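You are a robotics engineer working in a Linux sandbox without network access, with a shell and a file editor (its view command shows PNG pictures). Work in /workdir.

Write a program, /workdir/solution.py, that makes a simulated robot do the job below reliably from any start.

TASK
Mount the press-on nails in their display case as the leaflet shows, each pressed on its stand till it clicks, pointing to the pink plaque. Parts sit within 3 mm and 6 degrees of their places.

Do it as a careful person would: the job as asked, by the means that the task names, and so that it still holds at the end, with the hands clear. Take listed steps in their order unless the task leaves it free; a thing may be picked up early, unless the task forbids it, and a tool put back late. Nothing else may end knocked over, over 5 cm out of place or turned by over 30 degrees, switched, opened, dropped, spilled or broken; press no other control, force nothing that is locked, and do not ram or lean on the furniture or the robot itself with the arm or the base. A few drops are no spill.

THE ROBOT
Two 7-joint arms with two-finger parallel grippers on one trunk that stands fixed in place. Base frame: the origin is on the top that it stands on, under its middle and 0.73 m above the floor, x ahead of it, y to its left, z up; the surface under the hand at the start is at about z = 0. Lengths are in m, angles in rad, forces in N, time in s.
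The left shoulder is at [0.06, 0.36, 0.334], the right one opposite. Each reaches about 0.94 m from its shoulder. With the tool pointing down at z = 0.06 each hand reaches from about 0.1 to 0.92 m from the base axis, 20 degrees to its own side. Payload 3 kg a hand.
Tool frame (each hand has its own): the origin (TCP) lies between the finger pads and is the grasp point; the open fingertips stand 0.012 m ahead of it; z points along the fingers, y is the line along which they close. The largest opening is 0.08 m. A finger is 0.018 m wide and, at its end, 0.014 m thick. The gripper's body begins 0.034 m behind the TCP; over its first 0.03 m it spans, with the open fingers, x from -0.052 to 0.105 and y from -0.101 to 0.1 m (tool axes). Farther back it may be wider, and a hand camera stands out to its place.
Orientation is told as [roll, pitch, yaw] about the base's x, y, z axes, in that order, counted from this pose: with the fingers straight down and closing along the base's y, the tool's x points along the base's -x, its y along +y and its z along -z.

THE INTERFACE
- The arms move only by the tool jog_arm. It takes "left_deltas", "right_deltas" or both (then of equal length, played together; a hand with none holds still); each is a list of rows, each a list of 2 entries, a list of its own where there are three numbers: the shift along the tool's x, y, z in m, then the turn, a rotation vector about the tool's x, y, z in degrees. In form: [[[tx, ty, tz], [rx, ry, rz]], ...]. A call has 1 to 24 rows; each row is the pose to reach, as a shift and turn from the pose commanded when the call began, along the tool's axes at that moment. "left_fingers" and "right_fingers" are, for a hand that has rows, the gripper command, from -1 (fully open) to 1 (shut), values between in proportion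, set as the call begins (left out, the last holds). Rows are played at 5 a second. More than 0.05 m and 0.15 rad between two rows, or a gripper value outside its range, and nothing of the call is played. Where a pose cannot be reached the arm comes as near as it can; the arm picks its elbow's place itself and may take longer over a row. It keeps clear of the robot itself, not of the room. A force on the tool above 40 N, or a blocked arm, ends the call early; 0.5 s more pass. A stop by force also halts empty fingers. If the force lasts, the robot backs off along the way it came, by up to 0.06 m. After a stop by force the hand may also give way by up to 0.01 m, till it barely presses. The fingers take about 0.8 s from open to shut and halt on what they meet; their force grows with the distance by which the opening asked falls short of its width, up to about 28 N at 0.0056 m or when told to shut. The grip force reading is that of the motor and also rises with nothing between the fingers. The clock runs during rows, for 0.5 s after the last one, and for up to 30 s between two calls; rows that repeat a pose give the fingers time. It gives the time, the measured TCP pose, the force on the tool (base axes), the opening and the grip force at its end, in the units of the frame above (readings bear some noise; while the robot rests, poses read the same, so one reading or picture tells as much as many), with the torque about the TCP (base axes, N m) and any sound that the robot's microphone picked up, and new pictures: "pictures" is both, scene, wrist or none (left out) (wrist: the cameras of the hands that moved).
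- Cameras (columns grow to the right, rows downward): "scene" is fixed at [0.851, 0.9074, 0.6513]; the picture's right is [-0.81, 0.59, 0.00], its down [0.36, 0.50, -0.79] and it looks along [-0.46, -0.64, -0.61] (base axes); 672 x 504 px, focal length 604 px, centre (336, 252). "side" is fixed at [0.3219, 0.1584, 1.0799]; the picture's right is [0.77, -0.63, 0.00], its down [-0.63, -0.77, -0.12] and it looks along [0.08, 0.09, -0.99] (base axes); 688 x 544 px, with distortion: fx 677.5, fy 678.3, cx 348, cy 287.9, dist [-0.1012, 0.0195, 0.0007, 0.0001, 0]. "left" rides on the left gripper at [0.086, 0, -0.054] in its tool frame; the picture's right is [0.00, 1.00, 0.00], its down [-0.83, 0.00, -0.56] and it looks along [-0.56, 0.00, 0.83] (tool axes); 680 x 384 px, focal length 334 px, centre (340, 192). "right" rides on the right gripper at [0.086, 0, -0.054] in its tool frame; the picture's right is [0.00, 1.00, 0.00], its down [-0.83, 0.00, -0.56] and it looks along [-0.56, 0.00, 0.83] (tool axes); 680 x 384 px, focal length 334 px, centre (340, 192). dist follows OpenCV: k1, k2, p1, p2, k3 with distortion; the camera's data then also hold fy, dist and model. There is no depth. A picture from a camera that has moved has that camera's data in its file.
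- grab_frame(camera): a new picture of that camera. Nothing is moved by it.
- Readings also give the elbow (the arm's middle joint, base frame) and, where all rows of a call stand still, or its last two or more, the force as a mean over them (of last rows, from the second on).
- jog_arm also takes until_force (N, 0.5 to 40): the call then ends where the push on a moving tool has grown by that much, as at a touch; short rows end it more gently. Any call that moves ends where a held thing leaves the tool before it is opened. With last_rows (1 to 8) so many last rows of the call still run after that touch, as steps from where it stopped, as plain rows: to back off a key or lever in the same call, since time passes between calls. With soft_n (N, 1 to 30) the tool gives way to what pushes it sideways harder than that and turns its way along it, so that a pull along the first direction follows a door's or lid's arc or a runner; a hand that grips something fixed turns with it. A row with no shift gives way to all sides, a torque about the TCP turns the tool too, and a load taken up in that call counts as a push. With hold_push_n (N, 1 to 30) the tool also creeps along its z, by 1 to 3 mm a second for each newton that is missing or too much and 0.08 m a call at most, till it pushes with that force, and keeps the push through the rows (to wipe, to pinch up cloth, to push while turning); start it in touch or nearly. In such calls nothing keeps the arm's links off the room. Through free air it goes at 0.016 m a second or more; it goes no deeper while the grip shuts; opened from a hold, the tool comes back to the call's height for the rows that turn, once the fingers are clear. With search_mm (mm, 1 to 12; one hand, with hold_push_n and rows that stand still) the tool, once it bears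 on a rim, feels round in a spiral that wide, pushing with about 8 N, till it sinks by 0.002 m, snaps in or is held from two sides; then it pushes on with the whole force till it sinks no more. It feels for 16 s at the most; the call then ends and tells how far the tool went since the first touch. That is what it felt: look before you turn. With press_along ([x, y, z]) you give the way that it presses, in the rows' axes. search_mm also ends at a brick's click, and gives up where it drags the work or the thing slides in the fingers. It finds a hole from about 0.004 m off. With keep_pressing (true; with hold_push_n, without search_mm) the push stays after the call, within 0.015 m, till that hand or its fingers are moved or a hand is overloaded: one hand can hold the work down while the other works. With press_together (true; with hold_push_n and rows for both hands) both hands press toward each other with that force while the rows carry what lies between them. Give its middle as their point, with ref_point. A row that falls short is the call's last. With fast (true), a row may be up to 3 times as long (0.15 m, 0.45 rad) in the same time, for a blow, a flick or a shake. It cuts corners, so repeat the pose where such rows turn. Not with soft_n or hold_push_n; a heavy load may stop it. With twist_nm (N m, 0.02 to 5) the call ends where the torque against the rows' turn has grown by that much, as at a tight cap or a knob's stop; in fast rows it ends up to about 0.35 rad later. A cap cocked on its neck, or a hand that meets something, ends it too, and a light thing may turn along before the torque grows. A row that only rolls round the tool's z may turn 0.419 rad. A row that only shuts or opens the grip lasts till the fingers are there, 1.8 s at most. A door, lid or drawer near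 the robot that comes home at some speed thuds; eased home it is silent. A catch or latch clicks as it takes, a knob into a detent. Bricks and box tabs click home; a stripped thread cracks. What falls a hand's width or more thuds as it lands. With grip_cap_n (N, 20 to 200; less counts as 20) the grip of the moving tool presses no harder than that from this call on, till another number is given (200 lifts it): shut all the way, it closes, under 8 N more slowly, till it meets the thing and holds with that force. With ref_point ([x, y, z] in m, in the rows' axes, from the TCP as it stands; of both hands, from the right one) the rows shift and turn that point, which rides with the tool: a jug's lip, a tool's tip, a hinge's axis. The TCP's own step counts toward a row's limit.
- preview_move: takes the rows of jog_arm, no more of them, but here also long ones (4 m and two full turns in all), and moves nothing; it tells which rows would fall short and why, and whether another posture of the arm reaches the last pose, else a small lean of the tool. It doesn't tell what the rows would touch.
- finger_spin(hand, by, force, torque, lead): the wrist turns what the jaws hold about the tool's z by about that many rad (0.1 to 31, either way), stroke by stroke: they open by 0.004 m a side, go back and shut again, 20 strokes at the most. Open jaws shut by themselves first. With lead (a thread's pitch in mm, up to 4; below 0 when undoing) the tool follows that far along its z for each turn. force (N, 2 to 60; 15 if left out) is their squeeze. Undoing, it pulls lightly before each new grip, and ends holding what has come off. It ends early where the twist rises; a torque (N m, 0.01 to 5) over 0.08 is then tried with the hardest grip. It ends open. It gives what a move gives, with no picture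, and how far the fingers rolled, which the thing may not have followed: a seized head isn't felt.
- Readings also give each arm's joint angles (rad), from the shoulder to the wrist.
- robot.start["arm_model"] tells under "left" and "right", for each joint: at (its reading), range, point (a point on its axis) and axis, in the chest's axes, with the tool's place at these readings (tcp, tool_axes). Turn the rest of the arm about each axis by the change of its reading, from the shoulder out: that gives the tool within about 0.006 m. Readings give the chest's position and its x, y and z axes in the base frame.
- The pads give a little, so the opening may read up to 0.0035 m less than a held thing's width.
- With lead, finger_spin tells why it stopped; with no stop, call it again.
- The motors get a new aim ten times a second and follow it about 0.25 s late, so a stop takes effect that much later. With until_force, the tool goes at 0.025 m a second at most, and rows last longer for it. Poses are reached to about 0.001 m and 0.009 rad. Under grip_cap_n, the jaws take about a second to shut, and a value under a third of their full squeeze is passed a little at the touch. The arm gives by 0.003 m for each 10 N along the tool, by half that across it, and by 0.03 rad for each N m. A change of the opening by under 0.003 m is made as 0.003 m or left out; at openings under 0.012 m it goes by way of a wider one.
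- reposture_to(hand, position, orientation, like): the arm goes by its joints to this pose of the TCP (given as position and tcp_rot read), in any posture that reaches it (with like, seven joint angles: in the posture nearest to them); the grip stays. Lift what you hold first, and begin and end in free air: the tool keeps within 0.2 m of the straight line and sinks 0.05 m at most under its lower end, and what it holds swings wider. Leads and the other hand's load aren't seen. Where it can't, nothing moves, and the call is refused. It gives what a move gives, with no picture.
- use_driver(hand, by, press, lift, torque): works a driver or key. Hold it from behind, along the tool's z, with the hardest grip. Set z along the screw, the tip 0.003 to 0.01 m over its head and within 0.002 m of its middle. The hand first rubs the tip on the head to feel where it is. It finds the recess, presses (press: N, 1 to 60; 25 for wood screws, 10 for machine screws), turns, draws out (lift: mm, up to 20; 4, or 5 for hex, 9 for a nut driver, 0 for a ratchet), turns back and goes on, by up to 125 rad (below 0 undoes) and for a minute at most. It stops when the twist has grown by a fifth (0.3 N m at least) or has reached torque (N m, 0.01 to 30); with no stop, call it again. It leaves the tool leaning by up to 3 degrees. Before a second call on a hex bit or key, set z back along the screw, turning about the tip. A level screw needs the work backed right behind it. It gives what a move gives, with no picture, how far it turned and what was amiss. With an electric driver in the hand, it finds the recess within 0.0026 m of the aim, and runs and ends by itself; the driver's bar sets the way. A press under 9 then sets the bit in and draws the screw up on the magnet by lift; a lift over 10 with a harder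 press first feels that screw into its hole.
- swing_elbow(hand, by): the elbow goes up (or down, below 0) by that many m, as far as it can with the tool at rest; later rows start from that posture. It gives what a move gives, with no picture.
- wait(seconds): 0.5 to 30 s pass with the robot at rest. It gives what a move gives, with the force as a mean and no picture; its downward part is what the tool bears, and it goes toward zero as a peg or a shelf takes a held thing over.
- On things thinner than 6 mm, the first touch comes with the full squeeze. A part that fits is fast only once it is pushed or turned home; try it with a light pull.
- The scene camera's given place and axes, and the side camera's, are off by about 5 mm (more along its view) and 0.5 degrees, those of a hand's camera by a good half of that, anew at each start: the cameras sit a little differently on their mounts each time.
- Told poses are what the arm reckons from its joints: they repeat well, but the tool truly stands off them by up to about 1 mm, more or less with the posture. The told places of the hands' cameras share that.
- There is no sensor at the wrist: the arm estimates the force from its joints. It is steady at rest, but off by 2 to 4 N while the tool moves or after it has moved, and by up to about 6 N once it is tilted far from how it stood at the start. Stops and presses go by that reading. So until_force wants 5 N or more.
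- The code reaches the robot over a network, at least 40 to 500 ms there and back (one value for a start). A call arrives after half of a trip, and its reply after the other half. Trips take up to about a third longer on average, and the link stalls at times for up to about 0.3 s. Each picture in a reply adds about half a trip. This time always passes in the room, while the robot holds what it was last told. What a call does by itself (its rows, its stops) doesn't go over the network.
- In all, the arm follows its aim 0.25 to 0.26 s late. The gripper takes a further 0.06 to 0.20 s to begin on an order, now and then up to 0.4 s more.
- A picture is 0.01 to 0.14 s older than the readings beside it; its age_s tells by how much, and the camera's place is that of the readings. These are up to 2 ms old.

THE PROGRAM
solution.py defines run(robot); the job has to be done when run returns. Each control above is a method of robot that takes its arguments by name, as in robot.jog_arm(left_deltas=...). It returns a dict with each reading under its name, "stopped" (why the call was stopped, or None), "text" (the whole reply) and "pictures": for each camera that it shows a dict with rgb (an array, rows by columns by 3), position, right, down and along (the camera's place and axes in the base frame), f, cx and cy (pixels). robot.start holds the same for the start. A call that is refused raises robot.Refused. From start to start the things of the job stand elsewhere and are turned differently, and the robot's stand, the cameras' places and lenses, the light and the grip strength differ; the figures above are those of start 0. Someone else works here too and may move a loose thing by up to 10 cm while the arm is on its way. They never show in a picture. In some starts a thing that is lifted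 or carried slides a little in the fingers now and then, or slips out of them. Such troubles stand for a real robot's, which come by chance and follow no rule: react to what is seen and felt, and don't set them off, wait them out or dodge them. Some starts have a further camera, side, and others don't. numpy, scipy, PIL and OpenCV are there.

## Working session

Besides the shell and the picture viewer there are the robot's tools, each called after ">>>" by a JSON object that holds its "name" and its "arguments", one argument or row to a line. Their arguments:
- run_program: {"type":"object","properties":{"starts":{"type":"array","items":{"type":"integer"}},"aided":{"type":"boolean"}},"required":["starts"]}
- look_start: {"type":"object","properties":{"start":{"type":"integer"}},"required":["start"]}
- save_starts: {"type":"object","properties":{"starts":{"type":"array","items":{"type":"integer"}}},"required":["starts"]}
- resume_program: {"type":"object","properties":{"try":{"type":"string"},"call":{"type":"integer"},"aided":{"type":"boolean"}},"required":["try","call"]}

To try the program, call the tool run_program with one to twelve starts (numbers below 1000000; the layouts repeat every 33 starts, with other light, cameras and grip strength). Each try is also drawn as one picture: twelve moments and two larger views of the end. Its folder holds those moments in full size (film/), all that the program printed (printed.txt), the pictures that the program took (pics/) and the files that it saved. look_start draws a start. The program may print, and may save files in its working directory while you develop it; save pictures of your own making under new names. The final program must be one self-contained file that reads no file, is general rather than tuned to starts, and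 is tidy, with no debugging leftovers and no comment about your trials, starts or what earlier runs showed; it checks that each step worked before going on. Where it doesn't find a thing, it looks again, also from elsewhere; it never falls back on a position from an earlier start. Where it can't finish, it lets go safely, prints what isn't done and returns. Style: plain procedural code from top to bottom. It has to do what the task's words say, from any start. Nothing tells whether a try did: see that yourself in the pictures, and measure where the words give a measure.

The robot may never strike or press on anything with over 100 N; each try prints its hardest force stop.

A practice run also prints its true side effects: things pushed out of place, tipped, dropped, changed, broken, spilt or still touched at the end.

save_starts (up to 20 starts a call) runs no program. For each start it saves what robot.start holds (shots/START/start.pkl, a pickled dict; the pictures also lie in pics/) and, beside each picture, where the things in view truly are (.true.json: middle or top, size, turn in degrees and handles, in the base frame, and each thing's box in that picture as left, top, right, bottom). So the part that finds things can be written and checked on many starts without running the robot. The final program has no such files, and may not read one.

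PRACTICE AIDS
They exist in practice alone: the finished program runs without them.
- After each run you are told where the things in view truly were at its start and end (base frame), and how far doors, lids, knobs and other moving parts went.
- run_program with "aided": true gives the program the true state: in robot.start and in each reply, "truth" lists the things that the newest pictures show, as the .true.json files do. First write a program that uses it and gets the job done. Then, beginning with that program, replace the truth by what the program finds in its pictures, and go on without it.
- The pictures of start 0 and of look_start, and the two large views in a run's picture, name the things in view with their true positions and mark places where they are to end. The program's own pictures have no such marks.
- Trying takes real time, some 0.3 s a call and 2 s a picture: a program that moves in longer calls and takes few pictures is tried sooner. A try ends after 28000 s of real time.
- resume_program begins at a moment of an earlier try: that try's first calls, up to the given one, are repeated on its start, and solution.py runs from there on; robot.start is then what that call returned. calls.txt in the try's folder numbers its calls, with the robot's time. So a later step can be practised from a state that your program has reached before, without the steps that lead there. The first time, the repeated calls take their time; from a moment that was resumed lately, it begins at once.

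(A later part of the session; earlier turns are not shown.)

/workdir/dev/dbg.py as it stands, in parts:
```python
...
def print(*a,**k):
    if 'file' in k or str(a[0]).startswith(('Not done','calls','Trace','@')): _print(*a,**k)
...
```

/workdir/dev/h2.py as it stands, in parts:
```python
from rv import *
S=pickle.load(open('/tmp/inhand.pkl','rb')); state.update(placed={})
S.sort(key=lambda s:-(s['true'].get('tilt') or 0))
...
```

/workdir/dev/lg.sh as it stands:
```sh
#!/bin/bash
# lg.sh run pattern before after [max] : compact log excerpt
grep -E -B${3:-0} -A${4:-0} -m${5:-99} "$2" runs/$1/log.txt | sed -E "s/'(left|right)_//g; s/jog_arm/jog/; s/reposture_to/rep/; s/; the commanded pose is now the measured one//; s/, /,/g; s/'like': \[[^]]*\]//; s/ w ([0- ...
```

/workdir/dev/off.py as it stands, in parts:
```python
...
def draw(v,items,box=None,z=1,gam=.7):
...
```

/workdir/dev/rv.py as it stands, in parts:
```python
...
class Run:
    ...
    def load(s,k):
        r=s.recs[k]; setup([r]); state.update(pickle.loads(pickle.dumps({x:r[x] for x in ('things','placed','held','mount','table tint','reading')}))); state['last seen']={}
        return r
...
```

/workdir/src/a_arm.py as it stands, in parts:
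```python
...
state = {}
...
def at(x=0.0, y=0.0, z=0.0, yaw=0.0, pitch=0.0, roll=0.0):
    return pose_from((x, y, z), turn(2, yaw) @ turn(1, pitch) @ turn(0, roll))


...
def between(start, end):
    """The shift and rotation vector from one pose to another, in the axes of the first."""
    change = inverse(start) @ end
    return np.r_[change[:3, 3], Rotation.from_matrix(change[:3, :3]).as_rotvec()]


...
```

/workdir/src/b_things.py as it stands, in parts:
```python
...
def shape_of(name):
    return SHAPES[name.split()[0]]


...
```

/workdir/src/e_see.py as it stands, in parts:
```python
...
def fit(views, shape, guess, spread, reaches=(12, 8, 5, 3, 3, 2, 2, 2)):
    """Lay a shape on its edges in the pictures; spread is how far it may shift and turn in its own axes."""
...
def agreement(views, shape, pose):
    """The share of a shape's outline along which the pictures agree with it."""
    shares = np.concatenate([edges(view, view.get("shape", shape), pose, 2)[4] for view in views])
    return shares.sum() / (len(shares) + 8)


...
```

View /tmp/v.png

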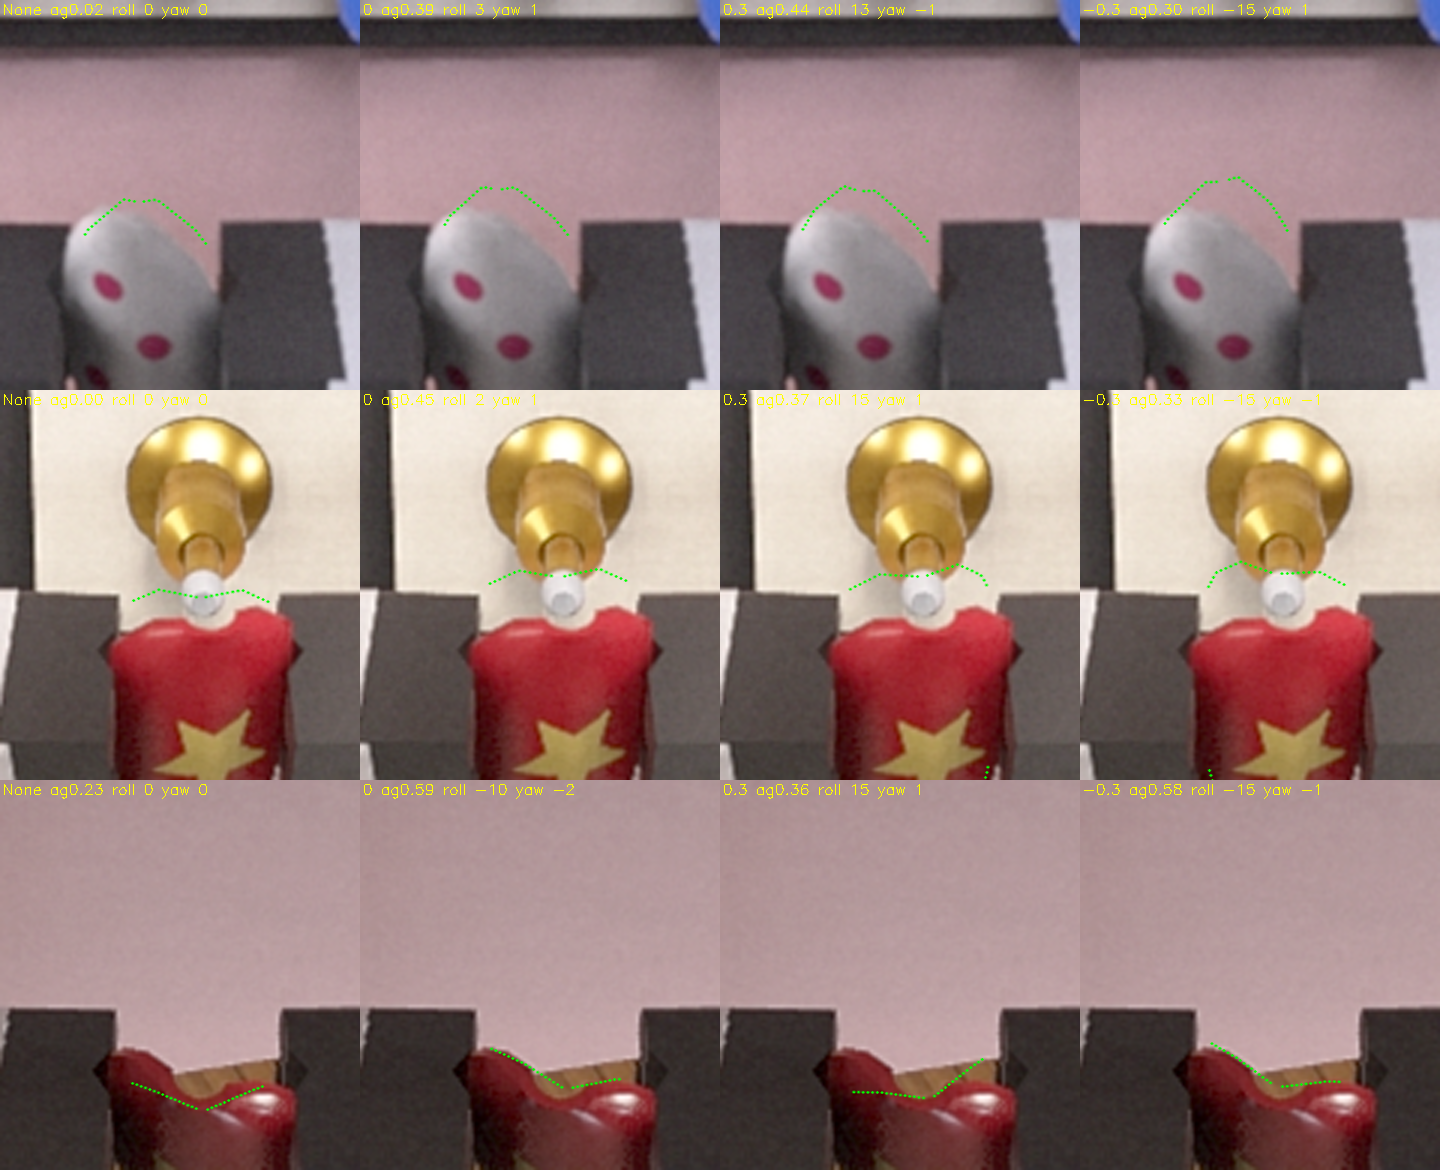

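```bash
cd /workdir/dev && cat > h3.py <<'E'
from rv import *
S=pickle.load(open('/tmp/inhand.pkl','rb')); state.update(placed={})
S.sort(key=lambda s:-(s['true'].get('tilt') or 0))
ims=[]; rows=[]
for i,s in enumerate(S):
    v,n,g=s['view'],s['name'],s['guess']; sh=shape_of(n)
    fits=[fit([v],sh,g@at(pitch=p,roll=q),[.0003,.001,.001,.15,.15,.05],(10,6,4,3,2,2,2)) for p,q in ((0,0),(.3,0),(-.3,0),(0,.3),(0,-.3))]
    ag=[agreement([v],sh,f) for f in fits]; b=int(np.argmax(ag)); f=fits[b]; d=between(g,f)
    f0=fit([v],sh,g,[0.0003, 0.0008, 0.002, 0.02, 0.01, 0.05],(10,6,4,3,2,2,2)); a0=agreement([v],sh,f0)
    rows.append((s['true'].get('tilt') or 0,math.degrees(d[4]),math.degrees(d[3]),d[1]*1000,d[2]*1000,ag[b],a0,s['run'],s['k'],n))
    if i<8:
        im=draw(v,[(sh,f)],(30,20,120,160),2.5)
        cv2.putText(im,'ag%.2f roll %.0f swing %.0f'%(ag[b],math.degrees(d[4]),math.degrees(d[3])),(2,14),0,.5,(0,255,255),1); ims.append(im)
cv2.imwrite('/tmp/v.png',np.vstack([np.hstack(ims[i:i+4]) for i in range(0,8,4)]))
for r in sorted(rows,key=lambda r:-max(r[0],math.hypot(r[1],r[2])))[:30]: print('true %d roll %.1f swing %.1f y %.1f z %.1f ag %.2f level %.2f'%r[:7],*r[7:])
E
python3 h3.py | cut -c1-400
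```

```text
true 20 roll 10.9 swing -7.7 y -0.1 z 0.0 ag 0.50 level 0.29 033_start9 51 white
true 20 roll 2.4 swing -10.3 y 0.1 z 0.1 ag 0.42 level 0.36 033_start9 52 white
true 19 roll 5.8 swing 14.9 y 0.3 z -0.1 ag 0.61 level 0.41 033_start3 75 red
true 18 roll 5.3 swing 14.7 y 0.3 z -0.1 ag 0.62 level 0.43 033_start3 74 red
true 1 roll 17.2 swing -3.6 y 0.6 z 0.9 ag 0.50 level 0.45 030_start29 70 purple
true 17 roll -9.1 swing -5.3 y 0.2 z -0.3 ag 0.58 level 0.34 033_start4 61 red
true 17 roll -12.0 swing -5.9 y 0.1 z -0.2 ag 0.56 level 0.41 033_start4 62 red
true 3 roll -14.8 swing 0.5 y 0.1 z -0.1 ag 0.48 level 0.51 033_start10 64 white
true 1 roll 13.7 swing 2.3 y 0.2 z 0.0 ag 0.58 level 0.45 030_start11 60 white
true 2 roll 11.4 swing 0.1 y 0.2 z -0.0 ag 0.60 level 0.56 033_start2 49 blue
true 2 roll 11.3 swing 0.2 y 0.2 z 0.0 ag 0.59 level 0.57 033_start2 47 blue
true 2 roll 11.3 swing 0.1 y 0.2 z -0.0 ag 0.60 level 0.56 033_start2 48 blue
true 2 roll 11.1 swing 0.2 y 0.2 z 0.0 ag 0.59 level 0.57 033_start2 46 blue
true 4 roll 10.0 swing -3.2 y 0.3 z 0.0 ag 0.54 level 0.51 033_start9 46 blue
true 3 roll 10.0 swing 0.4 y 0.1 z 0.2 ag 0.50 level 0.46 030_start29 62 white
true 2 roll -9.3 swing 0.4 y 0.4 z 0.4 ag 0.72 level 0.71 033_start12 44 blue
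true 3 roll -9.1 swing -1.3 y 0.1 z 0.3 ag 0.66 level 0.61 033_start0 67 green
true 3 roll 8.4 swing 0.1 y 0.4 z 0.3 ag 0.71 level 0.68 033_start9 41 red
true 0 roll 8.4 swing 0.1 y 0.0 z 0.0 ag 0.52 level 0.49 033_start6 57 white
true 2 roll -2.2 swing -7.6 y -0.1 z 0.5 ag 0.30 level 0.15 033_start0 62 purple
true 2 roll -6.5 swing -1.3 y 0.0 z 0.2 ag 0.58 level 0.56 033_start1 53 blue
true 1 roll -6.5 swing 0.3 y 0.7 z 0.5 ag 0.81 level 0.77 030_start11 48 red
true 6 roll -1.9 swing 0.6 y 0.2 z 0.3 ag 0.58 level 0.52 033_start12 50 white
true 6 roll -2.5 swing -0.3 y 0.1 z 0.1 ag 0.65 level 0.64 033_start12 51 white
true 5 roll 3.0 swing -1.7 y 0.5 z -0.7 ag 0.62 level 0.62 030_start13 55 blue
true 5 roll 3.3 swing -1.7 y 0.5 z -0.7 ag 0.63 level 0.63 030_start13 56 blue
true 1 roll 4.6 swing 0.3 y 0.6 z 0.6 ag 0.71 level 0.70 030_start11 47 red
true 4 roll -1.4 swing -4.2 y 0.2 z 0.1 ag 0.59 level 0.42 033_start9 47 blue
true 4 roll 1.6 swing -0.8 y -0.4 z 0.6 ag 0.60 level 0.59 033_start1 69 green
true 4 roll -0.4 swing -0.6 y 0.6 z 1.1 ag 0.51 level 0.50 033_start6 64 purple
```

View /tmp/v.png

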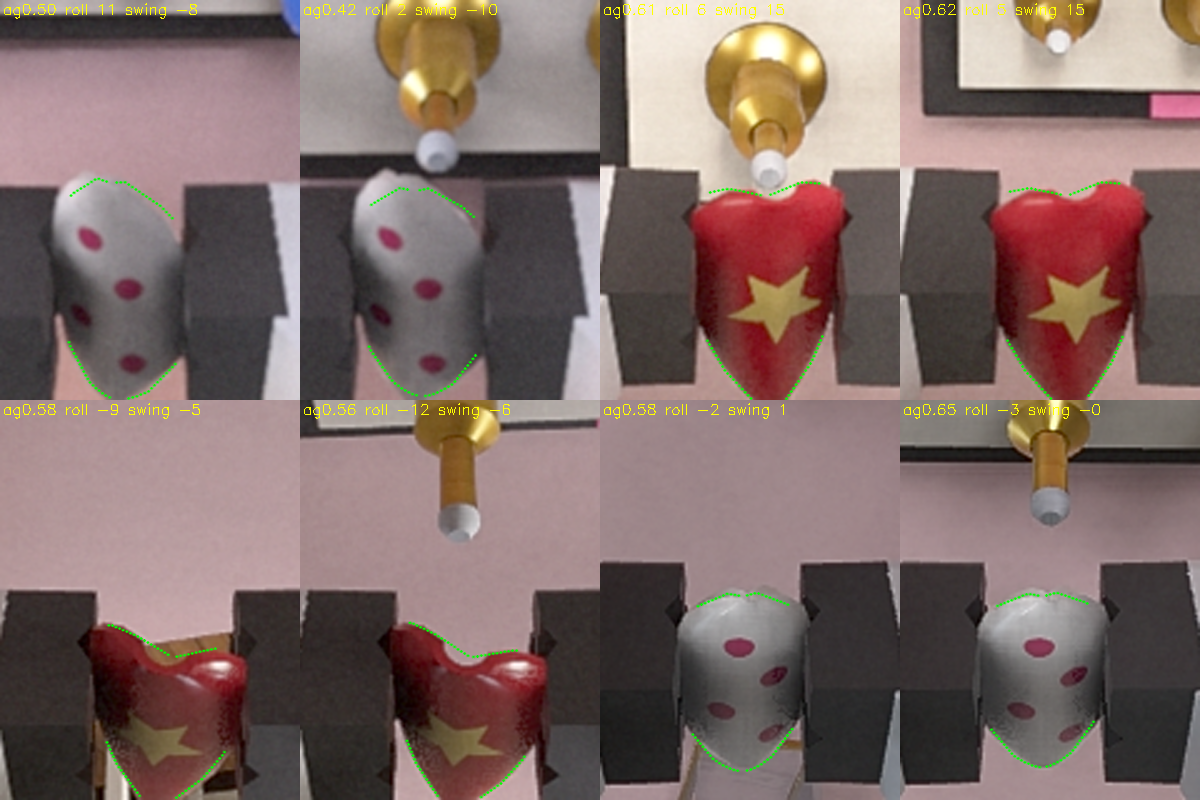

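```bash
cd /workdir && for s in 3 4 9 12; do echo == $s; grep -E -B22 -m1 "TROUBLE.*didn't click" runs/033_start$s/log.txt | grep -E "^# press|jog" | sed -E "s/.*F (\[[^]]*\]) w ([0-9.]+) \[[^]]*\](.*)/    w \2 \3/" | cut -c1-120 | paste - - | cut -c1-200; done; echo; echo normal; grep -h -E "^# press.*True" runs/033_start*/log.txt | cut -c1-100 | head -40
```

```text
== 3
    w 0.0155  []	    w 0.0155  []
    w 0.0155  []	# press [1.7 -0.2 -2.8 mm 0.3 0.0 -0.0 deg] [-0.6, -2.2, 8.6] False
    w 0.0155  []	# press [1.4 -1.5 -2.9 mm 0.4 0.0 0.1 deg] [-1.8, -4.3, 13.7] False
    w 0.0155  []	# press [1.7 -1.7 -2.7 mm 0.6 -0.1 0.1 deg] [-1.9, -4.5, 17.0] False
    w 0.0155  []	# press [1.5 -1.6 -2.8 mm 0.7 -0.1 0.1 deg] [-1.2, -6.1, 19.7] False
    w 0.0155  []	# press [1.8 -1.0 -3.2 mm 0.7 -0.1 0.2 deg] [-0.3, -5.8, 22.5] False
    w 0.0155  []	# press [2.5 -0.6 -3.4 mm 0.9 -0.1 0.1 deg] [0.3, -6.0, 24.8] False
    w 0.0155  []	# press [2.5 -0.6 -3.5 mm 0.9 -0.1 0.1 deg] [0.0, -6.5, 27.3] False
    w 0.0155  []	# press [2.7 -0.5 -4.3 mm 1.1 -0.2 0.2 deg] [1.7, -7.6, 31.3] False
    w 0.0155  []	
== 4
# press [0.6 0.4 4.3 mm -0.2 -0.0 -0.1 deg] [1.4, 0.6, 4.5] False	    w 0.0151  []
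# press [1.1 0.5 3.5 mm -0.3 0.1 -0.1 deg] [1.5, -0.4, 7.0] False	    w 0.0151  []
# press [0.8 0.2 3.0 mm -0.3 0.1 -0.1 deg] [1.3, -0.6, 9.1] False	    w 0.0151  []
# press [0.7 0.9 2.9 mm -0.3 0.2 -0.1 deg] [1.3, -0.8, 12.2] False	    w 0.0151  []
# press [1.0 0.6 2.7 mm -0.5 0.3 -0.1 deg] [0.9, -0.8, 15.3] False	    w 0.0151  []
# press [0.8 0.8 2.6 mm -0.6 0.4 -0.1 deg] [0.9, -0.3, 18.5] False	    w 0.0151  []
# press [0.6 0.6 2.5 mm -0.7 0.4 -0.1 deg] [0.8, -0.9, 20.9] False	    w 0.0151  []
# press [0.7 0.7 2.1 mm -0.7 0.4 -0.1 deg] [0.7, -0.8, 24.6] False	    w 0.0151  []
# press [1.1 1.1 2.0 mm -0.9 0.6 -0.1 deg] [0.6, -2.2, 29.6] False	    w 0.0153  []
# press [0.1 0.5 0.0 mm -0.6 0.6 -0.1 deg] [1.9, -1.9, 26.6] False	    w 0.0151  []
# press [0.2 0.4 -0.1 mm -0.7 0.7 -0.1 deg] [0.7, -5.0, 32.0] False	    w 0.0151  []
== 9
    w 0.0139  []	    w 0.0139  []
    w 0.0139  []	    w 0.0139  []
    w 0.0139  []	    w 0.0139  ["stopped in row 10 (right hand): the force on the tool changed by as much as was asked; the commanded pos
    w 0.0139  []	# press [0.6 0.1 -0.9 mm 0.1 0.0 0.1 deg] [0.4, -2.6, 6.6] False
    w 0.0139  []	# press [0.8 -0.0 -1.1 mm 0.1 0.0 0.1 deg] [-0.5, -3.2, 12.1] False
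    w 0.0083  ['stopped in row 2 (right hand): the force on the tool passed its limit at 40 N (the readings are from aft	# press [2.0 0.5 -1.9 mm -0.0 0.1 0.1 deg] [1.2, -2.3, 4.8] False
    w 0.0086  ['stopped in row 2 (right hand): the force on the tool passed its limit at 44 N (the readings are from aft	# press [4.3 0.5 -2.2 mm 0.1 0.3 0.2 deg] [1.2, -2.0, 3.6] False
    w 0.0083  []	# press [4.2 0.3 -2.7 mm 0.0 0.6 0.2 deg] [4.4, 5.5, 27.0] False
    w 0.0083  []	# press [4.1 0.3 -2.7 mm -0.1 0.6 0.2 deg] [5.2, 6.5, 33.3] False
    w 0.0083  []	
== 12
    w 0.0133  []	    w 0.0133  []
    w 0.0133  ["stopped in row 9 (left hand): the force on the tool changed by as much as was asked; the commanded pose 	    w 0.0133  []
# press [-0.4 -0.3 1.5 mm 0.1 -0.0 -0.2 deg] [-2.2, -1.9, 7.1] False	    w 0.0133  []
# press [-0.2 -0.4 1.0 mm 0.2 -0.2 -0.1 deg] [-2.1, -1.7, 10.2] False	    w 0.0133  []
# press [-0.1 -0.6 0.3 mm 0.3 -0.2 -0.1 deg] [-0.7, -2.3, 13.4] False	    w 0.0133  []
# press [-0.1 -0.7 0.3 mm 0.3 -0.2 -0.1 deg] [-3.1, -3.5, 18.8] False	    w 0.0133  []
# press [-0.5 -0.7 -0.4 mm 0.4 -0.3 -0.1 deg] [-2.4, -5.1, 24.9] False	    w 0.0133  []
# press [-0.6 -0.7 -0.6 mm 0.5 -0.3 -0.1 deg] [-3.1, -6.0, 28.1] False	    w 0.0134  []
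# press [-0.7 -0.5 -1.0 mm 0.5 -0.3 -0.1 deg] [-3.9, -4.3, 32.4] False	    w 0.0134  []

normal
# press [0.0 -0.7 0.4 mm 0.1 0.0 0.4 deg] [-2.8, 1.4, 19.4] True
# press [-0.1 0.8 -0.2 mm -0.2 -0.2 -0.3 deg] [-0.3, 1.2, 16.7] True
# press [0.6 -0.9 0.1 mm 0.5 0.3 0.0 deg] [-0.9, -1.5, 17.7] True
# press [-0.7 0.3 0.0 mm -0.6 -0.4 0.3 deg] [-2.7, -2.3, 20.0] True
# press [0.3 1.1 -0.3 mm -0.5 -0.3 0.1 deg] [-1.6, -1.3, 13.7] True
# press [-0.1 0.4 0.9 mm -0.3 0.2 -0.0 deg] [-0.6, -3.1, 16.3] True
# press [0.2 0.6 -0.1 mm -0.4 -0.1 -0.1 deg] [0.3, -3.3, 17.2] True
# press [0.3 0.6 -0.6 mm -0.5 0.0 -0.2 deg] [-0.4, 0.2, 15.6] True
# press [0.4 0.4 -1.7 mm -0.6 -0.1 -0.2 deg] [-2.1, -1.4, 21.0] True
# press [0.7 0.7 -1.1 mm -0.3 0.3 -0.3 deg] [-1.7, -2.2, 18.8] True
# press [0.8 -0.3 0.1 mm 0.1 0.1 -0.1 deg] [-0.5, 0.1, 13.4] True
# press [0.7 0.9 -0.1 mm -0.6 0.2 0.1 deg] [-1.5, -2.2, 18.4] True
# press [0.3 0.8 0.0 mm -0.1 0.2 -0.2 deg] [-0.6, -1.2, 13.9] True
# press [0.7 0.7 -0.6 mm -0.3 0.2 -0.0 deg] [-3.2, -3.9, 19.7] True
# press [-0.1 -0.5 1.1 mm 0.3 -0.2 -0.1 deg] [-1.6, -1.3, 22.4] True
# press [-0.1 -0.4 0.6 mm 0.5 -0.4 -0.2 deg] [-3.8, -1.2, 18.3] True
# press [-0.3 -0.4 0.2 mm 0.3 -0.3 0.3 deg] [-0.6, -2.2, 11.5] True
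# press [0.1 -0.2 0.1 mm 0.2 -0.2 -0.3 deg] [-2.6, -3.9, 17.6] True
# press [0.7 0.2 -0.6 mm -0.2 0.0 0.0 deg] [-3.2, 1.9, 13.6] True
# press [0.3 -0.2 1.3 mm 0.4 0.5 0.1 deg] [-1.5, 3.7, 19.2] True
# press [0.2 0.3 1.4 mm -0.2 0.3 0.0 deg] [-1.4, -5.1, 17.0] True
# press [0.4 -0.3 0.2 mm -0.3 0.6 -0.1 deg] [-0.8, -2.5, 16.4] True
# press [-0.7 -0.4 -0.5 mm -0.2 -0.3 0.2 deg] [-1.2, -4.0, 20.3] True
# press [-0.8 0.0 0.7 mm 0.1 -0.3 0.1 deg] [-1.4, -2.5, 18.1] True
# press [0.5 0.2 0.4 mm -0.0 0.1 0.2 deg] [-1.9, -2.0, 10.4] True
# press [1.0 0.1 -1.0 mm -0.1 0.2 0.3 deg] [-1.8, 0.0, 8.4] True
```

```bash
cd /workdir && for r in runs/03[03]_start* runs/029_start*; do printf "%s: " ${r#runs/}; awk '/^# plan/{printf " |%s", substr($3,1,2); n=0} /^# in hand/{n++; if(n==2){ for(i=1;i<=NF;i++) if($i=="moved"){z=$(i+3)}; if(z<-2||z>2) printf "(%s)", z}} /slipped out/{printf "(DROP)"} /TROUBLE.*isn.t where/{printf "(MOVED %s)",$(NF-4)}' $r/log.txt | cut -c1-220; echo; done | grep -v '^$' | head -30; for s in 3 4 5 8; do W=200 dev/lg.sh 033_start$s "left the tool" 1 0 1; done
```

```text
030_start11:  |st |st |st |st |st |re |bl |wh |pu |gr |co(MOVED base)
030_start13:  |st(-2.9) |st |st |st |st(-7.3) |re |bl |bl |wh |wh |pu |gr |co(MOVED base)
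030_start29:  |st |st |st |st |st |re |bl |wh |pu |gr |co(MOVED base)
030_start32:  |st |st(-6.2)
033_start0:  |ba |st |st |st |st(-3.5) |st |re |bl |wh |ra |wh |pu |gr |co
033_start1:  |st |st |st |st |st |co |re |bl |wh |wh |pu |gr |wh(MOVED white)
033_start10:  |st |st |st(DROP) |st |st |st |st |re |bl |wh |pu |gr
033_start12:  |st |st |st |st(-2.1) |st |re |bl |ra |wh |wh |pu |gr |co
033_start2:  |st |st |st |st |st |re |bl
033_start3:  |ba |st(DROP) |st |st(DROP) |st |st(3.9) |st(-2.2) |st(DROP) |st |st |st |re(-4.0) |st |re(DROP)
033_start4:  |ba |st |st |st |st |st |st |st |st |re |st |re(DROP)
033_start5:  |ba |st(DROP) |st(MOVED 1)
033_start6:  |st |st |st |st |st |st |re |bl |wh |ra |pu |gr
033_start7:  |st |st |st |st |st |st |st(DROP)
033_start8:  |st |st |st |st |st |st |st |st |st |co |st(DROP)
033_start9:  |st |st |st |st |st |re |bl |wh(-2.2)
029_start11:  |st |st(DROP) |st(MOVED 3)
029_start13:  |st |st |st |st(DROP)
029_start29:  |st |st |st |st |st |re
029_start32:  |st |st |st |st |st |re |bl
# confirm base agreement 0.61 moved [-0.3 5.5 0.7 mm 0.0 -0.0 -3.5 deg] | err 0.7 0.8 6.4 yaw -0 tilt 0 true tilt 0
59 jog r {(6,[[0.0091,0.0071,0.0645],[0.8724,-0.041,3.3726]]),'until_force': 12} -> 130.0 [0.2672,0.3743,0.1153] [0.004,-0.248,1.915] F [0.4,-1.6,2.1] w 0.0 ['stopped in row 2 (right hand): the held t
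# confirm base agreement 0.63 moved [-0.6 -0.4 0.7 mm -0.0 0.0 0.3 deg] | err 0.1 0.7 5.9 yaw 0 tilt 0 true tilt 0
349 jog r {(5,[[0.0087,-0.0008,0.0638],[-0.0548,0.8744,-0.752]]),'until_force': 12} -> 719.9 [0.34,0.3905,0.0929] [0.0,-0.134,2.059] F [0.6,-0.5,-0.8] w 0.0 ['stopped in row 5 (right hand): the held t
# carry cost 0.9
61 rep l {'position': [0.276,0.236,0.129],} -> 126.9 [0.4796,0.3983,0.1143] [0.0,0.498,-1.047] F [-0.6,-0.9,0.4] w 0.0 ['stopped (left hand): the held thing left the tool']
# carry cost 0.8
183 rep r {'position': [0.256,-0.235,0.138],} -> 342.6 [0.2557,-0.2344,0.1386] [-0.458,1.025,0.698] F [3.0,3.8,-0.8] w 0.0 ['heard: thud','stopped (right hand): the held thing left the tool']
```

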